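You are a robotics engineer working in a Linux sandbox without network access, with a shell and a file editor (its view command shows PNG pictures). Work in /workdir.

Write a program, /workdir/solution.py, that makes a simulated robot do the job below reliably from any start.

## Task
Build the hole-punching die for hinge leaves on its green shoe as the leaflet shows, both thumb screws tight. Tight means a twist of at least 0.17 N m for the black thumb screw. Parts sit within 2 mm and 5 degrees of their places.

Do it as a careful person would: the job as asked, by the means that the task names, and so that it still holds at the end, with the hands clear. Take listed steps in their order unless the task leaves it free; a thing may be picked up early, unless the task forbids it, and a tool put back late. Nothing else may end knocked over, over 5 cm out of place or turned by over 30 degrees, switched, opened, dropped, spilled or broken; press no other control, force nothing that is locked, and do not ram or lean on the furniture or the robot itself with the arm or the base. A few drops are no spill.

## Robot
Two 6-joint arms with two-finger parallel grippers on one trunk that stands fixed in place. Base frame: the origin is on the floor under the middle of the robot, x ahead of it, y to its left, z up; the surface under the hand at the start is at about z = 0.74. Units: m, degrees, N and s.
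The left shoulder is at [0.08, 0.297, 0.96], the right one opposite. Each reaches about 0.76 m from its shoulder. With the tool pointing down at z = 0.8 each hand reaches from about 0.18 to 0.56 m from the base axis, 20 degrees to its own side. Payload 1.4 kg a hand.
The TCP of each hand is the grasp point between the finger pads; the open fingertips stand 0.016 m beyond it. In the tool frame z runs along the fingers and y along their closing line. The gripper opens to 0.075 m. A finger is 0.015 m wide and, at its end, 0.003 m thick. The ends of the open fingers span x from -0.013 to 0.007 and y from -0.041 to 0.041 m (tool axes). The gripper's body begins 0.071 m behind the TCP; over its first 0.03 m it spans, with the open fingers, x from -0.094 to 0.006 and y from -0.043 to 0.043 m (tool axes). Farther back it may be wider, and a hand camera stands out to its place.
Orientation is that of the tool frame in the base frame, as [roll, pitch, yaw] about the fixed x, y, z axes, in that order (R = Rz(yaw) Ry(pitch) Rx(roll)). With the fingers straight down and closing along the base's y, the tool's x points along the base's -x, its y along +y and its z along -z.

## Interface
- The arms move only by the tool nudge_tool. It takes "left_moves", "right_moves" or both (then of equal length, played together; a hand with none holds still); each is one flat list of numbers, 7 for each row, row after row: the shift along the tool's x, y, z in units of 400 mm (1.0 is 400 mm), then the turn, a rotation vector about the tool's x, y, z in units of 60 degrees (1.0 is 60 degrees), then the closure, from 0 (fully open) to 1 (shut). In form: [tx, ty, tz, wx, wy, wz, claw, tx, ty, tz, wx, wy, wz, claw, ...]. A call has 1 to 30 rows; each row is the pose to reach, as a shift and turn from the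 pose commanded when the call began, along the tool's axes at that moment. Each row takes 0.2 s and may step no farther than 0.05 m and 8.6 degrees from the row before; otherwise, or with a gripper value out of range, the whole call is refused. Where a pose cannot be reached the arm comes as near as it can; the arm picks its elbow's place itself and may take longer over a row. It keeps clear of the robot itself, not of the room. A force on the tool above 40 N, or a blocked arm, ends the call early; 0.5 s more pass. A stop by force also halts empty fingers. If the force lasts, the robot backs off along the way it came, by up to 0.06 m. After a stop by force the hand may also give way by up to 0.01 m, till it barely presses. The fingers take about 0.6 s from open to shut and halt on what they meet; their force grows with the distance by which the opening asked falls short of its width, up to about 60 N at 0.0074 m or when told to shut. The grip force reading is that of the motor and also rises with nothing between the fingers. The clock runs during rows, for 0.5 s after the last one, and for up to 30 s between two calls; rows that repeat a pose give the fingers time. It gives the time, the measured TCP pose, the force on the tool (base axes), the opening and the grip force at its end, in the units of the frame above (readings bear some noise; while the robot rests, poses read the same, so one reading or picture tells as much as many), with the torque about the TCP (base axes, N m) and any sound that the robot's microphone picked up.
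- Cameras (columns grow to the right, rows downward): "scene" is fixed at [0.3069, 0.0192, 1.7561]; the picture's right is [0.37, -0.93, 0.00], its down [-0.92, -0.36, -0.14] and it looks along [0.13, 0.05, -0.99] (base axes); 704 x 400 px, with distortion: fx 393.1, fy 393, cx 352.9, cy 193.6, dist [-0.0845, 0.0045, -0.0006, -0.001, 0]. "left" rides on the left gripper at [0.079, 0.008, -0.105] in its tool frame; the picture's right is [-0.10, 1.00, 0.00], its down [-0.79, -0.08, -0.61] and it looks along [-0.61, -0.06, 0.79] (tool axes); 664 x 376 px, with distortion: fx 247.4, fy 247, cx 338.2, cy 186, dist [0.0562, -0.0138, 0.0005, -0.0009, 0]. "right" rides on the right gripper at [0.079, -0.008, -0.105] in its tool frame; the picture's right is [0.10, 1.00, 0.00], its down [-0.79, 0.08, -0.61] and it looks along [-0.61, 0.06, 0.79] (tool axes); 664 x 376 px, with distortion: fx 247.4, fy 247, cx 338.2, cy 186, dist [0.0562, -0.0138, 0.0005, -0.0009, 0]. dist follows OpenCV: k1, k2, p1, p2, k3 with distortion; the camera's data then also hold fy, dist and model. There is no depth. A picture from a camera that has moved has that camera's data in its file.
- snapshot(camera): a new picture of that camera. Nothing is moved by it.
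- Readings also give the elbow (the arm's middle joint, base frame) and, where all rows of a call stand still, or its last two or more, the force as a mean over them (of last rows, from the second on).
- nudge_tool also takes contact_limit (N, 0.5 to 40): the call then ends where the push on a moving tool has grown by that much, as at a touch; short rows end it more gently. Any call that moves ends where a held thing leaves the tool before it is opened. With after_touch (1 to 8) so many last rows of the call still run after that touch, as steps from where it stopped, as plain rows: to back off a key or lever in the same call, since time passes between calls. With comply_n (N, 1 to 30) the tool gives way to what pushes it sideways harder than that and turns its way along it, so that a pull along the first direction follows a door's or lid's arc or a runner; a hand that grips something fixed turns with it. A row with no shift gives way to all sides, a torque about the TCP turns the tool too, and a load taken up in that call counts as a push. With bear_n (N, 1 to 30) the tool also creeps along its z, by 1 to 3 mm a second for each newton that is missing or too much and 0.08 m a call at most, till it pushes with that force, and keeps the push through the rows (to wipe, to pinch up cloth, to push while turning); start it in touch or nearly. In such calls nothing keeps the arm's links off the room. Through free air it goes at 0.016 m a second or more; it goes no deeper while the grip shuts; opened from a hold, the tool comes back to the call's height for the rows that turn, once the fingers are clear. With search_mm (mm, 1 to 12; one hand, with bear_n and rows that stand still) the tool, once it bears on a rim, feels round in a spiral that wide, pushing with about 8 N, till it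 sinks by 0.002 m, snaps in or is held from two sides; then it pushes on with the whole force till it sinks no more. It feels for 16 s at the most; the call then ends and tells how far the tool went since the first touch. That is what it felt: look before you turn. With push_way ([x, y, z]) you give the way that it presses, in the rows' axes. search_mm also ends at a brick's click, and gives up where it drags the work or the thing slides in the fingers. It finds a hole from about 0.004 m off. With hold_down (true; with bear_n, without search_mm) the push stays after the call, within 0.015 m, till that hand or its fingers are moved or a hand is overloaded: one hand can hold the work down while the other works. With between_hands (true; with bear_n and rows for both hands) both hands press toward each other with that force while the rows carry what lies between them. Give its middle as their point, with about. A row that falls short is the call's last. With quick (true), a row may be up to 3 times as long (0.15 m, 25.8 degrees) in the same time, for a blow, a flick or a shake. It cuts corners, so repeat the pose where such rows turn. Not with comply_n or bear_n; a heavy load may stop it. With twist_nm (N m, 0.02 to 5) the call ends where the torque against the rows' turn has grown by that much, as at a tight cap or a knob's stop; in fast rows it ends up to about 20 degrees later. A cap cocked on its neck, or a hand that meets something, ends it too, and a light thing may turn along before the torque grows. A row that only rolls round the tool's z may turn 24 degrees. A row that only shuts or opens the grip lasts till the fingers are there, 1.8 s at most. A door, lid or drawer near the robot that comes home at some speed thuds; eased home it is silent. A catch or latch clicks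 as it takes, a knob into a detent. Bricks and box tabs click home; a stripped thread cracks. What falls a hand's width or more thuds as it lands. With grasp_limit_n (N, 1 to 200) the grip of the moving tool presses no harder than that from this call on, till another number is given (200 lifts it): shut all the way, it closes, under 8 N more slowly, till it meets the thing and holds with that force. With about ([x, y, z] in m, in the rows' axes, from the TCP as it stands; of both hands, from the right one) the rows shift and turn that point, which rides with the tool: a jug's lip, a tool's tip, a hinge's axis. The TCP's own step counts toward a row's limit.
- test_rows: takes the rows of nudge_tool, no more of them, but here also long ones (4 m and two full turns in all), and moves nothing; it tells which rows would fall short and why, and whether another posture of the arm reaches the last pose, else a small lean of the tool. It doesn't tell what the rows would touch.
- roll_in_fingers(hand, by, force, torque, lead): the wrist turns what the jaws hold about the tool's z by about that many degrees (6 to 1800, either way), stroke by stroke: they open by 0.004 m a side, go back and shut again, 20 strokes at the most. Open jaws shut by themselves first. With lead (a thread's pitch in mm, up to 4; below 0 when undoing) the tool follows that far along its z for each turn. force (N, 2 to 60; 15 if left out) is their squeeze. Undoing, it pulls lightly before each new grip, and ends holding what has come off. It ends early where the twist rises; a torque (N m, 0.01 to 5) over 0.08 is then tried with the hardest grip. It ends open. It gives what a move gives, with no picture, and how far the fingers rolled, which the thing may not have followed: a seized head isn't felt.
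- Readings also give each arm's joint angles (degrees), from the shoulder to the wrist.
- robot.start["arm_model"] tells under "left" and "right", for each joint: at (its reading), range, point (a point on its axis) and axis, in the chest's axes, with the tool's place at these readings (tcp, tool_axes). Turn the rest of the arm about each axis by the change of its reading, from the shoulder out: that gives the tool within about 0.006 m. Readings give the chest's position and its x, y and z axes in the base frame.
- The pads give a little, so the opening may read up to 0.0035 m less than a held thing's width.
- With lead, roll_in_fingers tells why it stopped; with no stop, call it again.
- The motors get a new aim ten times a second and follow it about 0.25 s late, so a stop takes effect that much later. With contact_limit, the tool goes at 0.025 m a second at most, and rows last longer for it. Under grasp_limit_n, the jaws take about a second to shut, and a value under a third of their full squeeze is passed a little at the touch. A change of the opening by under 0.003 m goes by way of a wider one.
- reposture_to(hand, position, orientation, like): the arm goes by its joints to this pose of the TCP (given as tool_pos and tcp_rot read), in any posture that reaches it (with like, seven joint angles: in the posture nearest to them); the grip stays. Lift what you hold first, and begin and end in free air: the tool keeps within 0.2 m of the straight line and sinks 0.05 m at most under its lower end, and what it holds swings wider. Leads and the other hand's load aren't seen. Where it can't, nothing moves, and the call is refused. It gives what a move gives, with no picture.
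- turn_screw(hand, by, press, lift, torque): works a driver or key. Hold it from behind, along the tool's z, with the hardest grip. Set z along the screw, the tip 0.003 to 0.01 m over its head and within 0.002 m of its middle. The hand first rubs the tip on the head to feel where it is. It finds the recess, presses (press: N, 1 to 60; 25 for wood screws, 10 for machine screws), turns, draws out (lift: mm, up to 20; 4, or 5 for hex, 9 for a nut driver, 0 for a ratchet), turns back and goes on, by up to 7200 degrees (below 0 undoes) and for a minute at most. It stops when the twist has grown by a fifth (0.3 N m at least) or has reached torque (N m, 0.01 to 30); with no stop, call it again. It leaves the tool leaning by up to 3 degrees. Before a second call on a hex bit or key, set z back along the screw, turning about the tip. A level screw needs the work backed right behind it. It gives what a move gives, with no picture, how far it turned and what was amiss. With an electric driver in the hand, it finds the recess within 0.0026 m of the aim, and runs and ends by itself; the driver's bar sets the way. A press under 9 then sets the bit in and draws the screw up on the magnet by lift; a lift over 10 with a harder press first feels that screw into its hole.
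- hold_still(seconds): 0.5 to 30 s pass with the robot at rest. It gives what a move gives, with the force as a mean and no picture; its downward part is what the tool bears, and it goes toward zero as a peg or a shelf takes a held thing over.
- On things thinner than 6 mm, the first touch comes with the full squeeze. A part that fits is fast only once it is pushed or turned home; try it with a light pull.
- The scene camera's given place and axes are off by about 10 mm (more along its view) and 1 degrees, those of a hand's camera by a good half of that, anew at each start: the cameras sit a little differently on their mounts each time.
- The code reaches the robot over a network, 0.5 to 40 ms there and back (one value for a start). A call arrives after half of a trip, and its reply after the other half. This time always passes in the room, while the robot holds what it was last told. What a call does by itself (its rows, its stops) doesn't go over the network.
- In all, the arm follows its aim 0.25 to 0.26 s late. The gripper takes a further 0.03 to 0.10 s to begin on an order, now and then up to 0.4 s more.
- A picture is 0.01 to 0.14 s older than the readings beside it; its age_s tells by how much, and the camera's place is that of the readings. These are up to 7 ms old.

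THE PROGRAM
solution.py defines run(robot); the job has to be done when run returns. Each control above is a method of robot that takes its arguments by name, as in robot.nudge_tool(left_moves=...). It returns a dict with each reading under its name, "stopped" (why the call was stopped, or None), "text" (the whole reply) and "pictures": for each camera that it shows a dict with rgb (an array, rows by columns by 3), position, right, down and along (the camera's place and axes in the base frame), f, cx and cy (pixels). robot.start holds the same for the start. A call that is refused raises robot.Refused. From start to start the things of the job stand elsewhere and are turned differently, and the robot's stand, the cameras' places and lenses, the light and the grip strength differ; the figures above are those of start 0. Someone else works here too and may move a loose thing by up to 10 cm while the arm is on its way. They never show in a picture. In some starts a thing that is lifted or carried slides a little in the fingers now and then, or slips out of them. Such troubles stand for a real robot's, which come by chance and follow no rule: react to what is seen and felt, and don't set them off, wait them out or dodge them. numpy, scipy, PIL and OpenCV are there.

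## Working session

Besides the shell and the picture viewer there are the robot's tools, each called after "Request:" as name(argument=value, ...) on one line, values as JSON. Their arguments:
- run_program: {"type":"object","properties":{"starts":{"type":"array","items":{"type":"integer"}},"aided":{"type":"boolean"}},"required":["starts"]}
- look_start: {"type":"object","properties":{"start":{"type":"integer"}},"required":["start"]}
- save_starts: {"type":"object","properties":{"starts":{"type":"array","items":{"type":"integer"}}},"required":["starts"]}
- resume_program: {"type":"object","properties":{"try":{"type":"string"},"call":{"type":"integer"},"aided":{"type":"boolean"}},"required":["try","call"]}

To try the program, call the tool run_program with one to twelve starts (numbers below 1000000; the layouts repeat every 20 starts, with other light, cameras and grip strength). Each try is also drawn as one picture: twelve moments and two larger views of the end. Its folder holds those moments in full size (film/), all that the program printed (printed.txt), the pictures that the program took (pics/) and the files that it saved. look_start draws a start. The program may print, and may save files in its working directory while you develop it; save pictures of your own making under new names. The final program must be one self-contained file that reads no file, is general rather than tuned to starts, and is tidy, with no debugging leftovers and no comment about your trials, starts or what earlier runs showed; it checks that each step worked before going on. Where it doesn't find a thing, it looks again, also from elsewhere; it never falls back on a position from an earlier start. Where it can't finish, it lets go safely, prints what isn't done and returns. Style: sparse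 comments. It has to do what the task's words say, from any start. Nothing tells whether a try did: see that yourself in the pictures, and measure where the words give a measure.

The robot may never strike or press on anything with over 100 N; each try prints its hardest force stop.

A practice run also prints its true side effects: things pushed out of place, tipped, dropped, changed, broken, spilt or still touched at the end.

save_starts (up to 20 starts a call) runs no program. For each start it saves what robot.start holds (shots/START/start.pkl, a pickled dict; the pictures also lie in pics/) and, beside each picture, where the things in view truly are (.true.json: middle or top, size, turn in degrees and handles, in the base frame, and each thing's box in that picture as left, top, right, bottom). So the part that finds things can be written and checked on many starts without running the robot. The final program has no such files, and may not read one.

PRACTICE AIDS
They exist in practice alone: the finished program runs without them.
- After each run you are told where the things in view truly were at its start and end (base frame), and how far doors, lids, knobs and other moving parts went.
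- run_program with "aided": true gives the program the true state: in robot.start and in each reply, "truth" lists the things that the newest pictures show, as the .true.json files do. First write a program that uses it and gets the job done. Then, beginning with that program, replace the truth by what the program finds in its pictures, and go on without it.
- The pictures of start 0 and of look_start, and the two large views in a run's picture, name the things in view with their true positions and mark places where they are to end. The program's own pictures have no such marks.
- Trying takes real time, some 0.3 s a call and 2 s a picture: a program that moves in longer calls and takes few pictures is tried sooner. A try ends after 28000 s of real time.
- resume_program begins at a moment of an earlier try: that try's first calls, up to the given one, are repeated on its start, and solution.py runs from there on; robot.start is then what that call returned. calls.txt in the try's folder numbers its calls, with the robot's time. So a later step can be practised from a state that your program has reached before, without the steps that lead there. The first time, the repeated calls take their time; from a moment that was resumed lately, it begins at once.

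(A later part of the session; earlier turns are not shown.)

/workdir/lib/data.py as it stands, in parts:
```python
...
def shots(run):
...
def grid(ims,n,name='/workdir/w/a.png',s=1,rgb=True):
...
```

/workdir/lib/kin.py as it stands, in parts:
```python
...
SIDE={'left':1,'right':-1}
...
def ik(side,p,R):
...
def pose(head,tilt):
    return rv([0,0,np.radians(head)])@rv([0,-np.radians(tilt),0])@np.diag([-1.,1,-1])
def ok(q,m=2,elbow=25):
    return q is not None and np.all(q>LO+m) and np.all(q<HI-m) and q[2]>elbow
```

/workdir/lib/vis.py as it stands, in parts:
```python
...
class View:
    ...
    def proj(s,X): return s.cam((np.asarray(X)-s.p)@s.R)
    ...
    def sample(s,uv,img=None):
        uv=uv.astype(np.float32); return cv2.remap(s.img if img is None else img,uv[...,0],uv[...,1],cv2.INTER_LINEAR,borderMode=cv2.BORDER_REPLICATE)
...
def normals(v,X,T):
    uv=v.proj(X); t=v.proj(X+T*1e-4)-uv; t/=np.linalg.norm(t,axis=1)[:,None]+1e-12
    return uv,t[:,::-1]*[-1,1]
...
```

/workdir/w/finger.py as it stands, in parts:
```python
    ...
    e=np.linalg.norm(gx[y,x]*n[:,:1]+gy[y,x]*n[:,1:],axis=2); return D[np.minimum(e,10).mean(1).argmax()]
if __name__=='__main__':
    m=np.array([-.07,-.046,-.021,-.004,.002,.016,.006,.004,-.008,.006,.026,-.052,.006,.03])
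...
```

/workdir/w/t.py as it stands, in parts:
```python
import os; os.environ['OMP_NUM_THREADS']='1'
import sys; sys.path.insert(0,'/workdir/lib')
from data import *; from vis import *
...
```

View /workdir/w/a.png

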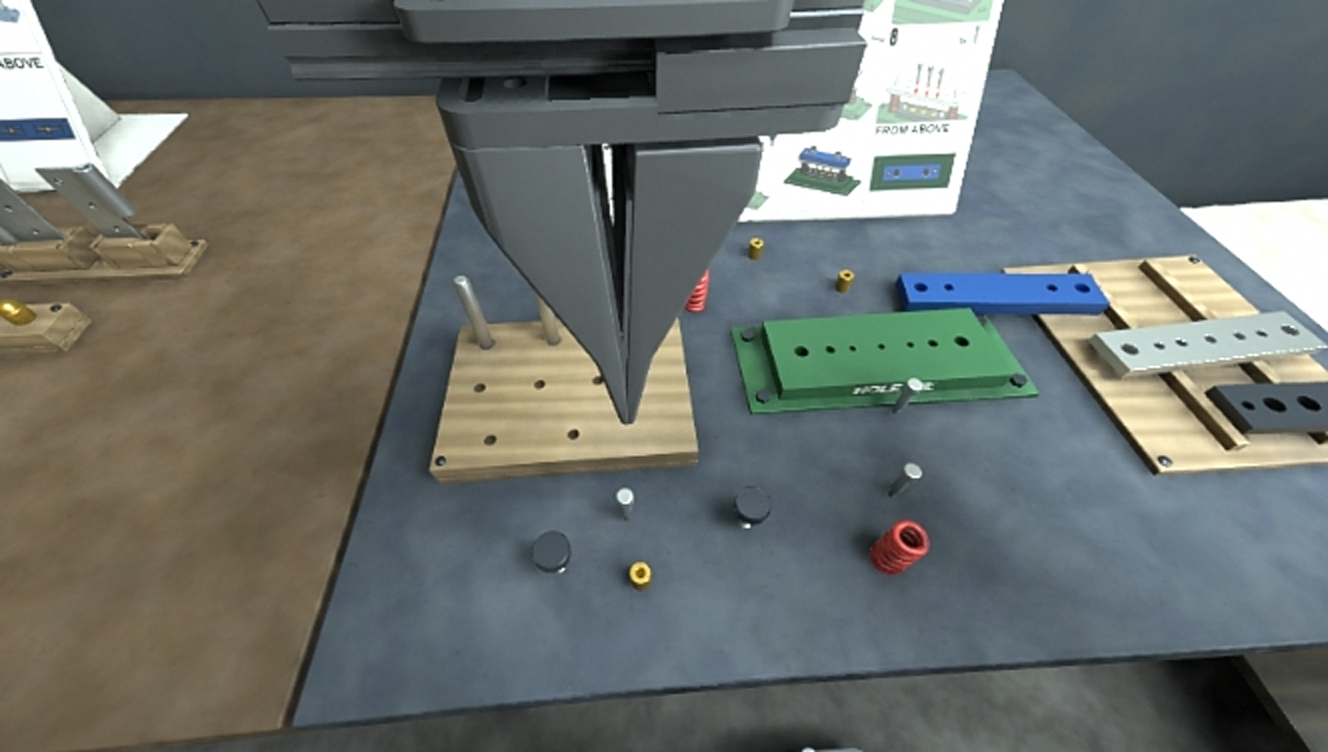

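View /workdir/w/leaf.png

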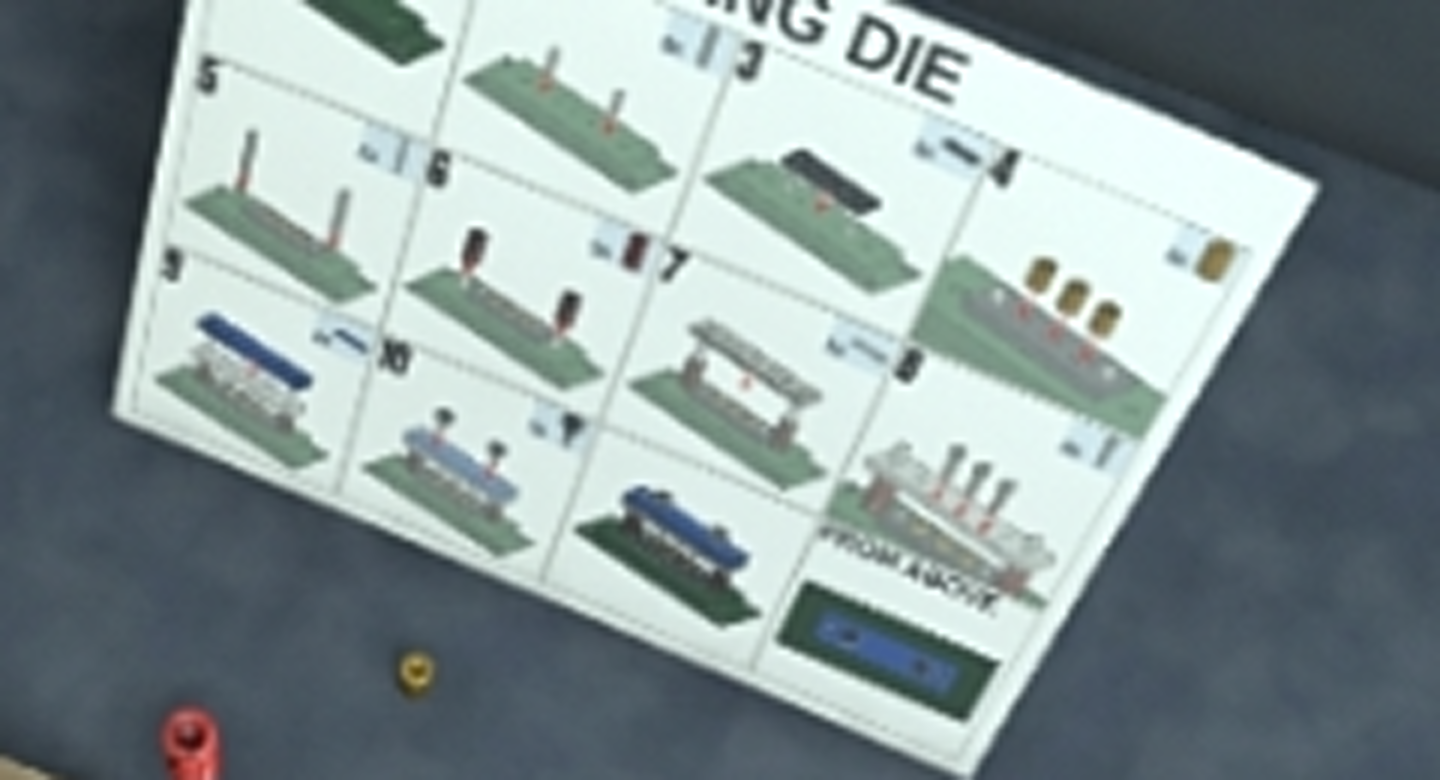

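```bash
cd /workdir; export OMP_NUM_THREADS=1; cat > w/lay.py <<'E'
import sys; sys.path.insert(0,'/workdir/lib')
from data import *
import json,glob
def layout(i):
    T={}
    for f in glob.glob(f'/workdir/shots/{i}/pics/*.true.json'):
        for t in json.load(open(f))['things']: T[t['name'],tuple(t['centre'])]=t
    T=list(T.values()); pil=[t['centre'] for t in T if t['name']=='guide pillar']
    dw=[t['centre'] for t in T if t['name']=='dowel']
    return T,pil,dw
def mintilt(side,p,heads=None):
    s=SIDE[side]; a=np.degrees(np.arctan2(p[1]-.3*s,p[0]-.06))
    for t in range(0,70,2):
        for h in ([a] if heads is None else heads):
            if ok(ik(side,np.array(p),pose(h,t))) and ok(ik(side,np.array(p)+[0,0,.04],pose(h,t))): return t
    return 99
if __name__=='__main__':
  for i in range(20):
    T,pil,dw=layout(i); p=min(pil,key=lambda c:c[1]); sh=np.array([p[0]-.03,p[1]-.295])
    s=f'{i:2d} shoe {sh[0]:.3f},{sh[1]:.3f} n={len(T)} '
    s+='L%d/%d R%d/%d '%tuple(mintilt(sd,[sh[0],sh[1]+y,.79]) for sd in SIDE for y in (.072,-.072))
    s+='plate L%d R%d |'%tuple(mintilt(sd,[sh[0],sh[1],.78],(90,-90)) for sd in SIDE)
    for t in sorted(T,key=lambda t:t['name']):
        c=t['centre']; n=t['name'].split()
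        if 'plate' in n: h=(t['yaw'],t['yaw']+180); s+=' %s:%d/%d'%(n[0][:3],*[mintilt(sd,c,h) for sd in SIDE])
        else: s+=' %s:%d/%d'%(n[-1][:2],*[mintilt(sd,c) for sd in SIDE])
    print(s.replace('99','-'))
E
python3 w/lay.py
```

```text
 0 shoe 0.505,0.025 n=16 L4/22 R28/10 plate L12 R22 | bla:54/0 sc:0/46 blu:-/0 do:0/- do:0/58 bu:0/32 bu:30/36 bu:36/66 pi:2/- pi:0/- pu:0/38 pu:0/6 pu:0/0 sp:0/0 sp:16/62 sil:62/0
 1 shoe 0.505,0.075 n=16 L0/14 R36/16 plate L0 R32 | bla:34/0 sc:0/20 blu:0/0 do:0/- do:0/- bu:0/46 bu:30/44 bu:2/0 pi:4/- pi:2/- pu:0/- pu:18/28 pu:2/62 sp:6/0 sp:22/- sil:52/0
 2 shoe 0.505,-0.025 n=16 L10/28 R22/4 plate L22 R12 | bla:58/0 sc:0/30 blu:-/22 do:0/56 do:4/46 bu:6/0 bu:4/0 bu:0/0 pi:0/- pi:0/- pu:0/16 pu:0/8 pu:0/24 sp:0/0 sp:0/0 sil:-/0
 3 shoe 0.505,-0.125 n=16 L22/46 R8/0 plate L44 R0 | bla:-/0 sc:4/0 blu:-/30 do:8/36 do:12/30 bu:14/22 bu:-/26 bu:40/0 pi:2/58 pi:4/46 pu:34/46 pu:0/0 pu:0/28 sp:0/0 sp:0/6 sil:-/0
 4 shoe 0.555,-0.075 n=16 L26/46 R24/10 plate L50 R24 | bla:-/0 sc:0/54 blu:26/0 do:14/56 do:18/48 bu:6/0 bu:-/46 bu:-/30 pi:12/- pi:14/- pu:38/50 pu:0/36 pu:24/0 sp:0/0 sp:18/0 sil:-/0
 5 shoe 0.405,-0.075 n=16 L0/22 R0/0 plate L8 R0 | bla:62/0 sc:20/- blu:8/0 do:0/28 do:0/20 bu:0/0 bu:0/0 bu:0/18 pi:0/52 pi:0/40 pu:0/46 pu:0/8 pu:0/0 sp:0/34 sp:0/0 sil:-/0
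 6 shoe 0.405,-0.125 n=16 L4/30 R0/0 plate L18 R0 | bla:-/0 sc:0/0 blu:-/0 do:0/20 do:0/12 bu:14/0 bu:0/0 bu:4/0 pi:0/42 pi:0/30 pu:0/0 pu:8/0 pu:0/0 sp:0/8 sp:24/14 sil:-/0
 7 shoe 0.455,0.025 n=16 L0/12 R20/0 plate L0 R8 | bla:38/0 sc:0/28 blu:64/- do:0/58 do:0/48 bu:30/0 bu:0/0 bu:0/6 pi:0/- pi:0/- pu:0/38 pu:0/8 pu:0/0 sp:0/0 sp:16/34 sil:60/0
 8 shoe 0.505,-0.075 n=16 L16/36 R14/0 plate L32 R0 | bla:-/0 sc:0/4 blu:-/0 do:4/46 do:6/38 bu:26/0 bu:4/0 bu:60/14 pi:0/- pi:2/56 pu:0/0 pu:8/0 pu:32/52 sp:0/36 sp:38/28 sil:-/0
 9 shoe 0.505,0.025 n=16 L4/22 R28/10 plate L12 R22 | bla:52/0 sc:28/38 blu:30/0 do:0/- do:0/58 bu:24/0 bu:0/10 bu:0/0 pi:2/- pi:0/- pu:0/48 pu:40/64 pu:0/0 sp:14/56 sp:0/0 sil:-/0
10 shoe 0.505,-0.075 n=16 L16/36 R14/0 plate L32 R0 | bla:-/0 sc:0/0 blu:22/0 do:4/46 do:6/38 bu:18/0 bu:42/0 bu:8/0 pi:0/- pi:2/56 pu:0/0 pu:20/48 pu:36/- sp:12/54 sp:32/44 sil:-/0
11 shoe 0.455,-0.125 n=16 L14/38 R0/0 plate L30 R0 | bla:-/0 sc:0/8 blu:-/10 do:0/28 do:0/20 bu:38/0 bu:0/0 bu:12/0 pi:0/50 pi:0/38 pu:0/0 pu:0/50 pu:2/0 sp:0/0 sp:40/12 sil:-/0
12 shoe 0.405,-0.125 n=16 L4/30 R0/0 plate L18 R0 | bla:-/0 sc:0/0 blu:-/0 do:0/20 do:0/12 bu:24/0 bu:0/0 bu:22/0 pi:0/42 pi:0/30 pu:0/44 pu:28/10 pu:20/14 sp:0/12 sp:8/0 sil:-/0
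13 shoe 0.405,0.025 n=16 L0/4 R12/0 plate L0 R0 | bla:30/0 sc:0/10 blu:0/0 do:0/50 do:0/40 bu:18/- bu:24/0 bu:14/0 pi:0/- pi:0/62 pu:0/62 pu:0/0 pu:0/18 sp:0/4 sp:0/36 sil:54/0
14 shoe 0.455,0.075 n=16 L0/6 R28/6 plate L0 R18 | bla:28/0 sc:0/38 blu:0/0 do:0/- do:0/60 bu:0/0 bu:0/0 bu:0/24 pi:0/- pi:0/- pu:24/62 pu:0/0 pu:10/- sp:0/- sp:0/24 sil:38/0
15 shoe 0.505,-0.075 n=16 L16/36 R14/0 plate L32 R0 | bla:-/0 sc:24/- blu:-/0 do:4/46 do:6/38 bu:18/38 bu:42/32 bu:0/0 pi:0/- pi:2/56 pu:0/4 pu:0/12 pu:8/0 sp:4/0 sp:0/26 sil:-/0
16 shoe 0.455,-0.075 n=16 L6/28 R6/0 plate L18 R0 | bla:68/0 sc:20/30 blu:-/0 do:0/36 do:0/28 bu:28/20 bu:8/0 bu:44/0 pi:0/62 pi:0/48 pu:0/12 pu:26/2 pu:0/0 sp:48/16 sp:0/14 sil:-/0
17 shoe 0.505,0.075 n=16 L0/14 R36/16 plate L0 R32 | bla:36/0 sc:0/22 blu:-/- do:0/- do:0/- bu:0/0 bu:0/0 bu:14/0 pi:4/- pi:2/- pu:22/- pu:48/- pu:22/- sp:0/4 sp:0/40 sil:58/0
18 shoe 0.405,-0.025 n=16 L0/12 R4/0 plate L0 R0 | bla:42/0 sc:0/0 blu:-/0 do:0/38 do:0/30 bu:6/22 bu:2/36 bu:0/0 pi:0/66 pi:0/50 pu:0/20 pu:0/- pu:0/8 sp:0/0 sp:24/20 sil:54/0
19 shoe 0.455,0.075 n=16 L0/6 R28/6 plate L0 R18 | bla:28/0 sc:0/26 sc:0/16 blu:-/0 do:0/- do:0/60 bu:2/52 bu:22/10 pi:0/- pi:0/- pu:0/40 pu:10/- pu:0/0 sp:0/62 sp:10/46 sil:42/0
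```

```bash
cd /workdir; export OMP_NUM_THREADS=1; cat > w/rect.py <<'E'
import sys; sys.path.insert(0,'/workdir/lib'); sys.path.insert(0,'/workdir/w')
from data import *
from vis import *
D=pickle.load(open('/workdir/w/campose.pkl','rb'))
def views(run):
    S=shots(run); out=[]
    for side in SIDE:
        for x,d in zip([x for x in S if x['cam']==side][6:],[d for d in D if d['run']==run and d['side']==side]):
            v=View(x['pic']); v.p,v.R=d['p'],d['R']; v.q=d['qual']; v.side=side; v.truth=x['truth']
            if v.q>.8: out.append(v)
    return out
def rectify(V,x0,x1,y0,y1,z,res):
    X,Y=np.meshgrid(np.arange(x1,x0,-res),np.arange(y1,y0,-res),indexing='ij'); P=np.dstack([X,Y,0*X+z]); A=[]
    for v in V:
        uv=v.proj(P); im=v.sample(uv); m=(uv[...,0]>0)&(uv[...,0]<v.w)&(uv[...,1]>0)&(uv[...,1]<280)&~((uv[...,1]>150)&(abs(abs(uv[...,0]-338)-110)<75)); im[~m]=np.nan; A.append(im)
    return np.nan_to_num(np.nanmedian(A,0)).astype(np.uint8)
if __name__=='__main__':
    V=views('005_start13')
    a=rectify(V[::2],.405-.13,.405+.1,.025+.13,.025+.42,.762,.0005)
    b=rectify(V[::2],.405-.17,.405+.13,.025-.42,.025-.13,.758,.0005)
    grid([a,b],2)
    print([(t['name'],t['centre'],t['yaw']) for t in V[0].truth if 'plate' in t['name']])
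E
python3 w/rect.py 2>&1 | grep -v Warn
```

```text
[('black die plate', [0.316, -0.246, 0.763], -89.0), ('silver punch plate', [0.451, -0.252, 0.763], -87.0), ('blue top plate', [0.284, -0.064, 0.75], 42.0)]
```

View /workdir/w/a.png

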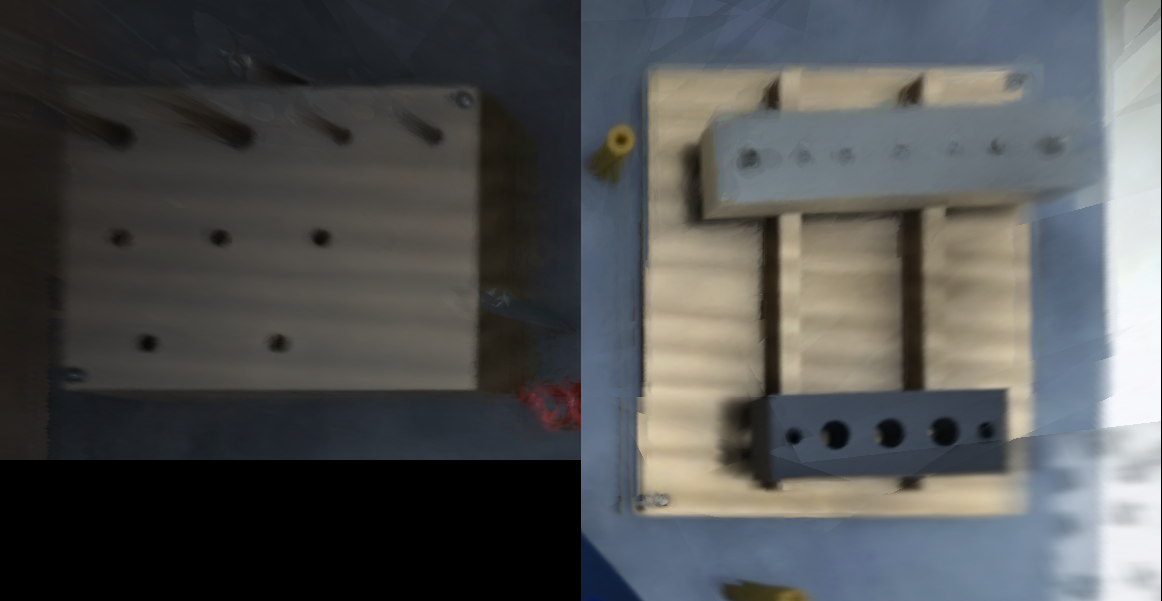

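```bash
cd /workdir; export OMP_NUM_THREADS=1; python3 w/err2.py | tail -16; cat w/finger.py | head -30; python3 - <<'E'
import pickle
l=pickle.load(open('runs/007_start0/log.pkl','rb'))
print(l[5][2]['text'])
print({k:v for k,v in l[0][2].items() if k not in('pictures','arm_model','text','truth')})
E
```

```text
start13 r chi 1.57 mm [0.7  0.49 0.45] 
off+grav+back
start0 l chi 1.06 mm [0.26 0.61 0.48] off [-0.2 -0.4  1.2  1.2  0.5  0.9] g [ 0.05 -0.23  0.62  0.22] b [-0.13 -0.06 -0.02 -0.03 -0.05 -0.04] m [ 1.6 -0.1 -0.7] s [ 4.9 -1.4  0.2]
start0 r chi 1.07 mm [0.38 0.29 0.42] off [ 0.3  0.3 -0.2  1.2  0.6 -1.9] g [0.01 0.   0.37 0.89] b [-0.13 -0.03  0.03 -0.01 -0.1   0.  ] m [ 0.3  1.1 -1.4] s [ 4.5 -0.6  0. ]
start4 l chi 2.75 mm [0.46 0.64 1.17] off [ 0.9  1.4  5.7 -3.9 -0.8  1.2] g [-0.05 -1.29 -0.25 -0.87] b [-0.16  0.04 -0.07 -0.2  -0.12 -0.13] m [-2.6  2.5  7.3] s [-15.6  13.3  -0.1]
start4 r chi 1.53 mm [0.49 0.65 0.53] off [-0.5  0.2  0.9  2.4 -0.7 -2.2] g [ 0.02 -0.22  0.35  0.42] b [-0.16 -0.05  0.03  0.03 -0.13 -0.09] m [-0.2  0.7 -1.8] s [8.2 1.5 0.1]
start13 l chi 1.29 mm [0.6  0.52 0.43] off [ 0.9 -1.7  1.3 -2.2  1.9 -0.9] g [ 0.12 -0.17  0.69  0.21] b [-0.16 -0.01  0.01 -0.05 -0.13 -0.12] m [ 2.3  1.3 -0.9] s [-5.8 -1.4  0.1]
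start13 r chi 1.38 mm [0.52 0.28 0.53] off [ 0.1 -0.1  0.6 -0.6  0.8 -0.3] g [ 0.02 -0.04  0.1  -0.42] b [-0.08 -0.05  0.   -0.   -0.06 -0.09] m [-0.3  0.6 -3.3] s [-0.9 -0.1  0.2]
off+grav+back+geo
start0 l chi 1.16 mm [0.38 0.57 0.55] off [-0.2  0.4  0.9  0.9  0.5  1. ] g [ 0.01 -0.18  0.62  0.39] b [-0.14 -0.07 -0.04 -0.03 -0.06 -0.04] m [ 2.3 -0.2  1.1] s [ 4.2 -0.1  5.4]
start0 r chi 1.01 mm [0.37 0.29 0.41] off [ 0.3  0.4 -0.2  1.2  0.6 -2. ] g [0.01 0.01 0.34 0.86] b [-0.13 -0.03  0.03 -0.01 -0.1   0.  ] m [ 0.3  1.3 -1.5] s [ 4.5 -0.6  0.4]
start4 l chi 2.37 mm [1.15 1.09 1.06] off [ 1.   1.8  5.4 -4.2 -0.8  1.6] g [-0.07 -1.27  0.25  0.42] b [-0.11  0.04 -0.08 -0.22 -0.02 -0.09] m [-2.5  2.6 12.7] s [-17.9  16.    4.8]
start4 r chi 1.46 mm [0.46 0.55 0.55] off [-0.5  0.5  0.9  2.2 -0.7 -2.3] g [ 0.01 -0.2   0.31  0.43] b [-0.16 -0.05  0.02  0.02 -0.13 -0.09] m [ 0.3  0.7 -1.1] s [8.3 1.  2.5]
start13 l chi 1.22 mm [0.68 0.44 0.46] off [ 0.8 -1.   0.8 -2.6  1.8 -0.8] g [ 0.09 -0.06  0.72  0.59] b [-0.15 -0.01  0.01 -0.04 -0.13 -0.11] m [2.9 1.3 1.4] s [-6.9 -1.2  5.3]
start13 r chi 1.35 mm [0.56 0.36 0.63] off [ 0.1  0.7  0.3 -0.9  0.8 -0.4] g [-0.02  0.01  0.04 -0.32] b [-0.09 -0.05  0.01  0.   -0.07 -0.09] m [-0.   0.5 -2.7] s [-1.7 -0.7  3.8]
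[0.     6.3885 5.0021 1.0463 0.1122 0.    ]
import sys; sys.path.insert(0,'/workdir/lib')
from data import *; from vis import *
from scipy.optimize import least_squares
def nominal(side):
    s=SIDE[side]; al=np.array([-.6094,-.0597*s,.7906]); ri=np.array([-.0975*s,.9952,0]); al/=np.linalg.norm(al); ri-=al*(ri@al); ri/=np.linalg.norm(ri)
    return np.array([.079,.0076*s,-.1045]),np.c_[ri,np.cross(al,ri),al]
def verts(m):
    # inner slanted edge, end edge, outer near edge
    return np.array([[m[0],0,-.05],[m[1],0,-.03],[m[2],0,-.005],[m[3],0,.016],[.0045,0,.016],[.006,m[4],m[5]],[m[6],m[7],m[8]],[m[9],m[10],m[11]],[m[12],m[13],-.068]])
def outline(m,w):
    V=verts(m); X=[];T=[]
    for s in (1,-1):
        W=(V+[0,w/2,0])*[1,s,1]
        for i,n in ((0,5),(1,10),(2,10),(3,4),(4,1),(5,10),(6,16),(7,5)):
            x,t=seg(W[i],W[i+1],n); X.append(x); T.append(t)
    return np.vstack(X),np.vstack(T)
def coarse(v,uv,n,rad):
    g=cv2.GaussianBlur(v.img,(0,0),1.2); gx=cv2.Sobel(g,-1,1,0)/8; gy=cv2.Sobel(g,-1,0,1)/8
    k=np.arange(-rad,rad+1); D=np.stack(np.meshgrid(k,k),-1).reshape(-1,2)
    P=np.round(uv[None]+D[:,None]).astype(int); x=P[...,0].clip(0,v.w-1); y=P[...,1].clip(0,v.h-1)
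    e=np.linalg.norm(gx[y,x]*n[:,:1]+gy[y,x]*n[:,1:],axis=2); return D[np.minimum(e,10).mean(1).argmax()]
if __name__=='__main__':
    m=np.array([-.07,-.046,-.021,-.004,.002,.016,.006,.004,-.008,.006,.026,-.052,.006,.03])
    cams=[]; 
    for run in ('005_start0','005_start4','005_start13'):
        S=shots(run)
        for side in SIDE:
            s=[x for x in S if x['cam']==side]; pic=dict(s[0]['pic']); pic['rgb']=np.mean([x['pic']['rgb'] for x in s[6:]],0)
            cams.append((side,[(View(pic),s[6]['w'])]+[(View(x['pic']),x['w']) for x in s[1:5]]))
    def setc(v,side,d): v.p,v.R=nominal(side); v.move(d,v.p)Traceback (most recent call last):
  File "<stdin>", line 2, in <module>
FileNotFoundError: [Errno 2] No such file or directory: 'runs/007_start0/log.pkl'
```

```bash
mkdir -p /workdir/src; cd /workdir/src; cat > a_geo.py <<'E'
"""Builds the hole-punching die: dowels, die plate, bushes, pillars, springs, punch plate, punches, top plate, screws.

One Kalman filter holds the errors of both arms and the poses of all things. It is fed by fitting the things'
edges to the pictures of the hand cameras. Lengths are in m, joint angles in degrees.
"""
import cv2
import numpy as np
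from scipy.spatial import ConvexHull
from scipy.spatial.transform import Rotation

MM = 1e-3
DEG = np.pi / 180
EYE = np.eye(3)
UP = EYE[2]
TABLE = 0.74
norm = np.linalg.norm


# ---------------------------------------------------------------- geometry

def skew(v):
    return np.array([[0, -v[2], v[1]], [v[2], 0, -v[0]], [-v[1], v[0], 0]])


def cross(a, b):
    return np.stack([a[..., 1] * b[..., 2] - a[..., 2] * b[..., 1], a[..., 2] * b[..., 0] - a[..., 0] * b[..., 2],
                     a[..., 0] * b[..., 1] - a[..., 1] * b[..., 0]], -1)


def unit(v):
    return v / (norm(v, axis=-1, keepdims=True) + 1e-12)


def rot(v):
    return cv2.Rodrigues(np.asarray(v, float))[0]


def rotvec(R):
    return Rotation.from_matrix(R).as_rotvec()


def yawed(degrees):
    return rot(UP * degrees * DEG)


def bearing(v):
    return np.arctan2(v[1], v[0]) / DEG


def wrap(angle, period=360):
    return (angle + period / 2) % period - period / 2


def swing(a, b):
    """The shortest rotation vector that turns direction a into b."""
    axis = cross(a, b)
    return unit(axis) * np.arctan2(norm(axis), a @ b)


def lever(r):
    """Carries a twist (shift, turn) over to the point that lies r farther on."""
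    A = np.eye(6)
    A[:3, 3:] = -skew(r)
    return A


def twice(R):
    return np.kron(np.eye(2), R)


def tool_axes(heading, tilt):
    """Fingers down, then swung by tilt toward heading; they close on a level line."""
    return yawed(heading) @ rot([0, -tilt * DEG, 0]) @ np.diag([-1., 1, -1])


# ---------------------------------------------------------------- kinematics

JOINT_LOW = np.array([-148, -88, 24, -88, 2, -118.])
JOINT_HIGH = np.array([173, 118, 175, 88, 178, 118.])
LINK_MASS = np.array([1.47, .98, .47, .4, .7])


def forward(side, q):
    """Tool pose, and a point and the direction of each joint axis. side is 1 for left, -1 for right."""
    points = np.array([[.06, 0, .96], [.08, 0, .96], [.08, 0, 1.224], [.02, 0, 1.469], [.02, 0, 1.543],
                       [.02, 0, 1.543], [.064, -.1663 * side, 1.543]]) + [0, .3 * side, 0]
    axes = np.array([[0, 0, -side], [0, 1, 0], [0, 1, 0], [0, 1, 0], [-side, 0, 0], [0, 1, 0.]])
    R, p = EYE, np.zeros(3)
    for i in range(6):
        r = rot(axes[i] * q[i] * DEG)
        points[i], axes[i], p, R = R @ points[i] + p, R @ axes[i], p + R @ (points[i] - r @ points[i]), R @ r
    return R @ points[6] + p, R @ np.array([[1, 0, 0], [0, 0, -side], [0, side, 0]]), points[:6], axes


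def inverse(side, p, R):
    """Joint angles for a tool pose, or for a stack of poses; nan where it is out of reach."""
    x, z = R[..., 0], R[..., 2]
    wrist = p - .044 * x - .1663 * z - [.06, .3 * side, .96]
    a = np.arctan2(wrist[..., 1], wrist[..., 0])
    out = np.stack([np.cos(a), np.sin(a), 0 * a], -1)
    pitch = np.arctan2((z * out).sum(-1), z[..., 2]) % (2 * np.pi)
    r = (wrist * out).sum(-1) - .02 - .074 * np.sin(pitch)
    h = wrist[..., 2] - .074 * np.cos(pitch)
    upper, fore = .264, np.hypot(.06, .245)
    c = (r * r + h * h - upper ** 2 - fore ** 2) / (2 * upper * fore)
    bend = np.where(abs(c) <= 1, np.arccos(np.clip(c, -1, 1)), np.nan)
    q2 = np.arctan2(r, h) - np.arctan2(fore * np.sin(bend), upper + fore * np.cos(bend))
    q3 = bend + np.arctan2(.06, .245)
    q5 = np.arccos(np.clip(-side * cross(out, z)[..., 2], -1, 1))
    x0 = np.cos(pitch)[..., None] * out - np.sin(pitch)[..., None] * UP
    q6 = np.arctan2((cross(x0, x) * z).sum(-1), (x0 * x).sum(-1))
    return np.stack([-side * a, q2, q3, pitch - q2 - q3, q5, -side * q6], -1) / DEG


def joint_room(q):
    """Degrees left to the nearest joint limit."""
    return np.nan_to_num(np.minimum(q - JOINT_LOW, JOINT_HIGH - q).min(-1), nan=-99)


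def jacobian(p, points, axes):
    """Twist of the tool at p for one degree of each joint."""
    return np.vstack([cross(axes, p - points).T, axes.T]) * DEG


def gravity_torque(R, points, axes):
    centres = np.vstack([(points[1:4] + points[2:5]) / 2, points[4] + np.outer([.02, .08], R[:, 2])])
    moments = cross(centres[None] - points[:, None], np.outer(LINK_MASS, -9.8 * UP)[None])
    return np.triu((moments * axes[:, None]).sum(-1), -1).sum(1)


# ---------------------------------------------------------------- shapes

def segment(a, b, step):
    a, b = np.array(a, float), np.array(b, float)
    n = max(1, round(norm(b - a) / step))
    return np.c_[a + np.outer((np.arange(n) + .5) / n, b - a), np.tile((b - a) / n, (n, 1))]


def circle(x, y, z, r, n):
    a = (np.arange(n) + .5) * 2 * np.pi / n
    c, s = r * np.cos(a), r * np.sin(a)
    return np.c_[x + c, y + s, z + 0 * a, -s * 2 * np.pi / n, c * 2 * np.pi / n, 0 * a]


def rectangle(hx, hy, z, step, y=0):
    c = [(hx, y - hy, z), (hx, y + hy, z), (-hx, y + hy, z), (-hx, y - hy, z)]
    return np.vstack([segment(c[i - 1], c[i], step) for i in range(4)])


def corners(xs, ys, zs):
    return np.array([[x, y, z] for x in xs for y in ys for z in zs], float)


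class Solid:
    """A convex piece, from its corners in mm."""

    def __init__(self, points):
        self.points = np.array(points, float) * MM
        planes = np.unique(ConvexHull(self.points).equations.round(6), axis=0)
        self.normals, self.offsets = planes[:, :3], planes[:, 3]
        self.centre = self.points.mean(0)
        self.radius = norm(self.points - self.centre, axis=1).max()

    def distance(self, X):
        return (X @ self.normals.T + self.offsets).max(-1)

    def hides(self, eye, X, margin):
        rays = X - eye
        hidden = norm(cross(unit(rays), self.centre - eye), axis=1) < self.radius + 2 * abs(margin)
        if hidden.any():
            slope = rays[hidden] @ self.normals.T + 1e-12
            t = (margin - self.offsets - self.normals @ eye) / slope
            enter = np.where(slope < 0, t, 0).max(1).clip(0)
            hidden[hidden] = enter < np.where(slope > 0, t, 1).min(1).clip(None, 1)
        return hidden


def block(hx, hy, z0, z1, y=0):
    return Solid(corners((-hx, hx), (y - hy, y + hy), (z0, z1)))


class Shape:
    """Solids, and edges given as rows of a point and a step along the edge, in mm."""
    round = False

    def __init__(self, solids, edges, holes=(), mass=0.):
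        self.solids, self.mass = solids, mass
        rims = [circle(x, y, z, r, int(8 + 2 * r)) for x, y, z, r in holes]
        self.lines = np.vstack(list(edges) + rims) * MM
        self.is_hole = np.arange(len(self.lines)) >= sum(map(len, edges))
        points = np.vstack([s.points for s in solids])
        self.height = points[:, 2].max()
        self.centre = (points.min(0) + points.max(0)) / 2
        self.reach = norm(points - self.centre, axis=1).max()

    def edges(self, eye):
        return self.lines, self.is_hole


class Plate(Shape):
    def __init__(self, width, length, height, holes, mass):
        hx, hy = width / 2, length / 2
        edges = [rectangle(hx, hy, height, 4), rectangle(hx, hy, 0, 6)]
        edges += [segment(c, c + UP * height, 4) for c in corners((-hx, hx), (-hy, hy), (0,))]
        rims = [(0, y, height, r) for at, r in holes for y in {at, -at}]
        super().__init__([block(hx, hy, 0, height)], edges, rims, mass)
        self.width, self.length = width * MM, length * MM


class Turned(Shape):
    """A part that is round about its z, from pieces (r0, z0, r1, z1) and sharp rims (r, z)."""
    round = True

    def __init__(self, pieces, rims, mass, bore=0):
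        solids = [Solid(np.vstack([circle(0, 0, z0, r0, 12), circle(0, 0, z1, r1, 12)])[:, :3])
                  for r0, z0, r1, z1 in pieces]
        edges = [circle(0, 0, z, r, int(8 + 2.5 * r)) for r, z in rims]
        super().__init__(solids, edges, [(0, 0, pieces[-1][3], bore)] if bore else (), mass)
        self.flanks = np.vstack([segment((r0, 0, z0), (r1, 0, z1), 1.8) for r0, z0, r1, z1 in pieces]) * MM
        self.pieces = np.array(pieces) * MM
        self.radius = self.pieces[:, ::2].max()

    def edges(self, eye):
        r, _, z, dr, _, dz = self.flanks.T
        opening = np.arccos(np.clip((r + dr / dz * (eye[2] - z)) / norm(eye[:2]), -1, 1))
        lines = [self.lines]
        for sign in (1, -1):
            a = np.arctan2(eye[1], eye[0]) + sign * opening
            c, s = np.cos(a), np.sin(a)
            lines.append(np.c_[r * c, r * s, z, dr * c, dr * s, dz][abs(np.sin(opening)) > .3])
        lines = np.vstack(lines)
        return lines, np.r_[self.is_hole, np.zeros(len(lines) - len(self.lines), bool)]


SHOE_TOP = 0.762
SHAPES = {
    'shoe': Shape([block(40, 98, -22, 0), block(50, 125, -22, -17)],
                  [rectangle(40, 98, 0, 6), rectangle(50, 125, -17, 8), rectangle(40, 98, -17, 10)],
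                  [(0, y, 0, r) for at, r in ((0, 2.65), (26, 2.65), (46, 3.9), (72, 5.95)) for y in {at, -at}]),
    'rack': Shape([block(75, 105, -22, 0)], [rectangle(75, 105, 0, 8)],
                  [(0, 25, 0, 4.2), (0, -25, 0, 4.2), (0, 75, 0, 4.2), (-52, 60, 0, 4.2), (-52, -5, 0, 4.2)]),
    'tray': Shape([block(110, 95, -18, -12), block(105, 5, -12, 0, 35), block(105, 5, -12, 0, -35)],
                  [rectangle(110, 95, -12, 10), rectangle(105, 5, 0, 10, 35), rectangle(105, 5, 0, 10, -35)]),
    'dowel': Turned([(4, .5, 4, 35.5)], [(3.6, .3), (3.6, 35.7)], .014),
    'pillar': Turned([(6, .5, 6, 91.5)], [(5.6, .3), (5.6, 91.7)], .08),
    'bush': Turned([(7, .5, 7, 19)], [(6.6, .3), (7, 19)], .02, 3),
    'spring': Turned([(11.2, 0, 11.2, 46)], [(11, 1), (11, 45)], .04, 6.8),
    'punch': Turned([(2.5, 0, 4, 10), (4, 10, 4, 32), (6, 32, 6, 41)], [(2.5, 0), (6, 32), (6, 41)], .018),
    'screw': Turned([(4, 0, 4, 19), (7, 19, 7, 28), (12.5, 28, 12.5, 39)], [(4, 0), (12.5, 28), (12.5, 39)], .03),
    'die plate': Plate(40, 114, 10, ((0, 7.2), (26, 7.2), (46, 4.2)), .3),
    'punch plate': Plate(42, 174, 10, ((0, 4.2), (26, 4.2), (46, 3.5), (72, 6.3)), .2),
    'top plate': Plate(42, 174, 15, ((46, 4.3), (72, 6.3)), .3),
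}

# One finger in mm, y outward from its pad.
FINGER_OUTLINE = np.array([[-54.8, 2.3, -40], [-34.1, 1.1, -15], [-7, -.1, 16], [4.5, -.1, 16], [6, .2, 16],
                           [6, 2.7, 16], [5.6, 7.8, -10.5], [5.6, 22.1, -45]])
FINGER_SECTIONS = [corners((-7, 6), (0, 2.8), (16,)), corners((-30, 6), (0, 7.8), (-10.5,)),
                   corners((-84, 6), (0, 33), (-71,))]
FINGER_SOLIDS = {sign: [Solid(np.vstack(FINGER_SECTIONS[i:i + 2]) * [1, sign, 1]) for i in (0, 1)] for sign in (1, -1)}
E
cat > b_see.py <<'E'


# ---------------------------------------------------------------- pictures

class View:
    """A picture of a hand camera, with the state of its arm."""

    def __init__(self, picture, arm):
        self.rgb, self.arm, self.state = picture['rgb'], arm, arm.state
        self.focal = np.array([picture['f'], picture['fy']])
        self.centre = np.array([picture['cx'], picture['cy']])
        self.dist = np.array(picture['dist'], float)
        self.size = np.array(self.rgb.shape[1::-1])
        self.cache = {}
        self.locate()

    def locate(self):
        self.p, self.R, self.A = self.arm.camera(self.state)

    def project(self, X):
        C = (X - self.p) @ self.R
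        z = np.maximum(C[..., 2], 1e-3)
        x, y = C[..., 0] / z, C[..., 1] / z
        r = np.minimum(x * x + y * y, 3)
        k1, k2, p1, p2, k3 = self.dist
        k = 1 + r * (k1 + r * (k2 + r * k3))
        return np.stack([x * k + 2 * p1 * x * y + p2 * (r + 2 * x * x),
                         y * k + p1 * (r + 2 * y * y) + 2 * p2 * x * y], -1) * self.focal + self.centre

    def rays(self, uv):
        K = np.array([[self.focal[0], 0, self.centre[0]], [0, self.focal[1], self.centre[1]], [0, 0, 1]])
        xy = cv2.undistortPoints(np.array(uv, float).reshape(-1, 1, 2), K, self.dist).reshape(-1, 2)
        return np.c_[xy, np.ones(len(xy))] @ self.R.T

    def on_plane(self, uv, z):
        rays = self.rays(uv)
        return self.p + rays * ((z - self.p[2]) / np.minimum(rays[:, 2], -1e-3))[:, None]

    def inside(self, uv):
        u, v = uv[..., 0], uv[..., 1]
        behind_gripper = (v > self.gripper_row) & (abs(u - self.centre[0]) < 270)
        return (u > 4) & (v > 4) & (u < self.size[0] - 5) & (v < self.size[1] - 5) & ~behind_gripper

    @property
    def gripper_row(self):
        p, R, _ = self.arm.tool(self.state)
        return self.project(p + R @ [.008, 0, -.062])[1]

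    @property
    def image(self):
        """Brightness and two colour differences, on a scale on which shade and light count alike."""
        if 'image' not in self.cache:
            log = cv2.LUT(self.rgb, (np.log(np.arange(256) + 24.) * 100).astype(np.float32))
            self.cache['image'] = cv2.transform(log, np.array([[.3, .4, .3], [.9, -.9, 0], [.4, .4, -.8]]))
        return self.cache['image']

    def edge_field(self, blur):
        """The direction of the edges (as a doubled angle), with their strength levelled."""
        if blur not in self.cache:
            smooth = cv2.GaussianBlur(self.image, (0, 0), .8)
            gx, gy = (cv2.Sobel(smooth, -1, *d, scale=1 / 8) for d in ((1, 0), (0, 1)))
            xx, yy, xy = (cv2.transform(a * b, np.ones((1, 3))) for a, b in ((gx, gx), (gy, gy), (gx, gy)))
            level = np.sqrt(xx + yy + 1e-6) * (np.sqrt(xx + yy) + 5)
            self.cache[blur] = cv2.GaussianBlur(cv2.merge([(xx - yy) / level, 2 * xy / level]), (0, 0), blur)
        return self.cache[blur]

    def agreement(self, uv, normal, blur):
        """How well the picture bears out edges at uv (any leading shape) with these normals."""
        field = sample(self.edge_field(blur), uv)
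        nx, ny = normal[..., 0], normal[..., 1]
        return field[..., 0] * (nx * nx - ny * ny) + field[..., 1] * 2 * nx * ny

    def nearest_edge(self, uv, normal, radius, darker):
        """Offset along the normal and strength of the likeliest edge; darker tells which side must be darker."""
        k = np.arange(-2 * radius - 2, 2 * radius + 3) * .5
        line = uv[:, None] + normal[:, None] * k[:, None]
        along = (normal[:, ::-1] * [.8, -.8])[:, None]
        profile = sample(self.image, line) / 2 + (sample(self.image, line + along) + sample(self.image, line - along)) / 4
        slope, k = profile[:, 2:] - profile[:, :-2], k[2:-2]
        g = np.where(darker[:, None] * slope[..., 0] <= 0, norm(slope, axis=2), 0)
        peaks = (g[:, 1:-1] >= g[:, :-2]) & (g[:, 1:-1] > g[:, 2:])
        score = np.sqrt(g[:, 1:-1]) * peaks * np.exp(-(k / radius) ** 2)
        i, j = np.arange(len(uv)), score.argmax(1)
        a, b, c = g[i, j], g[i, j + 1], g[i, j + 2]
        return k[j] + .25 * np.clip((a - c) / np.minimum(a - 2 * b + c, -1e-6), -1, 1), b * (score[i, j] > 0)


def sample(image, uv):
    flat = uv.astype(np.float32).reshape(-1, uv.shape[-2], 2)
    return cv2.remap(image, flat, None, cv2.INTER_LINEAR, borderMode=cv2.BORDER_REPLICATE).reshape(*uv.shape[:-1], -1)


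class Outline:
    """The edges of one body that a view should show, and how they shift with a twist of the body."""

    def __init__(self, view, body, pose, lines, is_hole):
        self.view, self.body = view, body
        self.origin, R, A = pose
        self.A = A - lever(self.origin - view.p) @ view.A
        self.X, self.step = lines[:, :3] @ R.T + self.origin, lines[:, 3:] @ R.T
        self.outward = cross(self.step, R[:, 2]) * is_hole[:, None]
        self.keep(view.inside(view.project(self.X)) & ((self.X - view.p) @ view.R[:, 2] > .02))

    def keep(self, chosen):
        self.X, self.step, self.outward = self.X[chosen], self.step[chosen], self.outward[chosen]

    def prepare(self):
        view, X = self.view, self.X
        self.uv = view.project(X)
        slope = np.stack([view.project(X + e * 1e-5) - self.uv for e in EYE], -1) / 1e-5
        along = np.einsum('nij,nj->ni', slope, self.step)
        self.weight = np.minimum(norm(along, axis=1) / 3, 1)
        self.normal = unit(along)[:, ::-1] * [-1, 1]
        self.darker = -np.sign(np.einsum('ni,nij,nj->n', self.normal, slope, self.outward))
        self.shift = np.concatenate([slope, cross((X - self.origin)[:, None], slope)], -1)
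        self.J = np.einsum('ni,nij->nj', self.normal, self.shift)

    def moved(self, twist):
        return self.view.project((self.X - self.origin) @ rot(twist[3:]).T + self.origin + twist[:3])

    def match(self, twist, radius):
        """Normal equations for the twist from the edges near the moved outline; sets the share that fits."""
        offset, strength = self.view.nearest_edge(self.moved(twist), self.normal, radius, self.darker)
        trust = strength ** 2 / (strength ** 2 + 7 ** 2)
        self.fit = np.average(trust * np.exp(-(offset / .9) ** 2), weights=self.weight)
        w = self.weight * trust / (1 + (offset / (.25 * radius)) ** 2) / (.25 * radius) ** 2
        return (self.J.T * w) @ self.J, self.J.T @ (w * (offset + self.J @ twist))


def root_of(covariance):
    values, vectors = np.linalg.eigh(covariance)
    return vectors * np.sqrt(values.clip(0))


def rough_twists(outlines, S, random):
    """Searches the uncertain directions for the twists that lay the outlines on the picture's edges."""
    view, root = outlines[0].view, root_of(S)
    shift = np.concatenate([o.shift @ root[6 * i:6 * i + 6] for i, o in enumerate(outlines)])
    uv, normal, weight = (np.concatenate([getattr(o, name) for o in outlines]) for name in ('uv', 'normal', 'weight'))
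    thin = max(1, len(uv) // 220)
    shift, uv, normal, weight = shift[::thin], uv[::thin], normal[::thin], weight[::thin]
    flat = shift.reshape(-1, len(S))
    values, vectors = np.linalg.eigh(flat.T @ flat / len(uv))
    wide = values > .8 ** 2
    if not wide.any():
        return np.zeros(len(S))
    pixels, basis = np.sqrt(values[wide]), vectors[:, wide]
    modes = (flat @ basis).T.astype(np.float32)
    best = np.zeros((1, len(pixels)))
    widest = pixels.max()
    stages = [(np.inf, 3, int(np.clip(8 * widest ** 2, 100, 2500)))] if widest > 2.5 else []
    stages += [(6, 3, 400)] * (widest > 6) + [(3, 3, 300)] * (widest > 6) + [(2, 1.2, 250), (1, 1.2, 150)]
    for spread, blur, count in stages:
        steps = random.normal(size=(count, len(pixels))) * np.minimum(1.2, spread / pixels)
        trials = np.vstack([best, best[random.integers(len(best), size=count)] + steps])
        at = uv + (trials.astype(np.float32) @ modes).reshape(len(trials), -1, 2)
        score = view.agreement(at, normal, blur) @ weight * thin - .5 * (trials ** 2).sum(1)
        best = trials[np.argsort(-score)[:12 if spread > 3 else 4]]
    return root @ basis @ best[0]


# ---------------------------------------------------------------- estimate

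class Body:
    """A thing with its pose: in the room, or in the tool frame of the arm that holds it."""

    def __init__(self, world, kind, p, R, covariance):
        self.world, self.kind, self.shape = world, kind, SHAPES[kind]
        self.p, self.R = np.array(p, float), R
        self.holder = None
        self.seat = None
        self.slot = world.add_states(covariance)

    def pose(self):
        A = np.zeros((6, len(self.world.P)))
        if self.holder is None:
            A[:, self.slot] = np.eye(6)
            return self.p, self.R, A
        p, R, tool = self.holder.tool()
        A[:, self.slot] = twice(R)
        return p + R @ self.p, R @ self.R, A + lever(R @ self.p) @ tool

    def point(self, x=0., y=0., z=0.):
        p, R, _ = self.pose()
        return p + R @ [x, y, z]

    def correct(self, change):
        self.p, self.R = self.p + change[self.slot][:3], rot(change[self.slot][3:]) @ self.R

    def loosen(self, shift, turn):
        """Adds uncertainty, in mm and degrees along the axes in which the pose is kept."""
        self.world.P[self.slot, self.slot] += spread_of(shift, turn)

    def pass_to(self, holder):
        p, R, A = self.pose()
        if holder is not None:
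            tp, tR, tool = holder.tool()
            p, R, A = tR.T @ (p - tp), tR.T @ R, twice(tR.T) @ (A - lever(p - tp) @ tool)
        self.p, self.R, self.holder = p, R, holder
        self.world.redefine(self.slot, A)


def spread_of(shift, turn):
    return np.diag(np.r_[np.ones(3) * shift * MM, np.ones(3) * turn * DEG] ** 2)


class World:
    def __init__(self):
        self.P = np.zeros((0, 0))
        self.arms, self.bodies = [], []
        self.random = np.random.default_rng(0)

    def add_states(self, covariance):
        slot = slice(len(self.P), len(self.P) + len(covariance))
        self.P = np.pad(self.P, (0, len(covariance)))
        self.P[slot, slot] = covariance
        return slot

    def add(self, kind, p, R, shift, turn):
        self.bodies.append(Body(self, kind, p, R, spread_of(shift, turn)))
        return self.bodies[-1]

    def all(self, kind):
        return [b for b in self.bodies if b.kind == kind]

    def redefine(self, slot, A):
        self.P[slot] = A @ self.P
        self.P[:, slot] = self.P @ A.T

    def correct(self, change):
        for thing in self.arms + self.bodies:
            thing.correct(change)

    def observe(self, A, error, sigma):
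        """Takes in that A times the change of the state is error, give or take sigma."""
        PA = self.P @ A.T
        gain = PA @ np.linalg.inv(A @ PA + np.diag(np.ones(len(A)) * np.square(sigma)))
        self.correct(gain @ error)
        self.P -= gain @ PA.T
        self.P = (self.P + self.P.T) / 2

    def outlines(self, view, bodies):
        view.locate()
        poses = {b: b.pose() for b in self.bodies}
        found = []
        for body in bodies:
            p, R, _ = poses[body]
            if norm(p - view.p) < (.45 if body.shape.round else .7):
                found.append(Outline(view, body, poses[body], *body.shape.edges((view.p - p) @ R)))
        found = [o for o in found if len(o.X) >= 8]
        if not found:
            return []
        X = np.vstack([o.X for o in found])
        owner = np.concatenate([np.full(len(o.X), id(o.body)) for o in found])
        seen = np.ones(len(X), bool)
        for body, (p, R, _) in poses.items():
            near = seen & (norm(cross(unit(X - view.p), p + R @ body.shape.centre - view.p), axis=1) < body.shape.reach + MM)
            for chosen, margin in ((near & (owner == id(body)), -.2 * MM), (near & (owner != id(body)), .6 * MM * body.shape.round - .1 * MM)):
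                for solid in body.shape.solids if chosen.any() else ():
                    seen[chosen] &= ~solid.hides((view.p - p) @ R, (X[chosen] - p) @ R, margin)
        for arm in self.arms:
            for solid, p, R in arm.solids(view.state if arm is view.arm else None, arm is not view.arm):
                seen &= ~solid.hides((view.p - p) @ R, (X - p) @ R, MM)
        for o in found:
            o.keep(seen[owner == id(o.body)])
        found = [o for o in found if len(o.X) >= 8]
        for o in found:
            o.prepare()
        return [o for o in found if o.weight.sum() > 4]

    def align(self, outlines):
        """The twists that fit the outlines to their picture, with what the filter needs to take them in."""
        A = np.vstack([o.A for o in outlines])
        PA = self.P @ A.T
        S = A @ PA
        blocks = [slice(6 * i, 6 * i + 6) for i in range(len(outlines))]
        for o, k in zip(outlines, blocks):
            S[k, k] += spread_of(.6 * norm(o.origin - o.view.p), .03)
        own = np.array([np.sqrt(np.trace(o.shift.mean(0) @ S[k, k] @ o.shift.mean(0).T)) for o, k in zip(outlines, blocks)])
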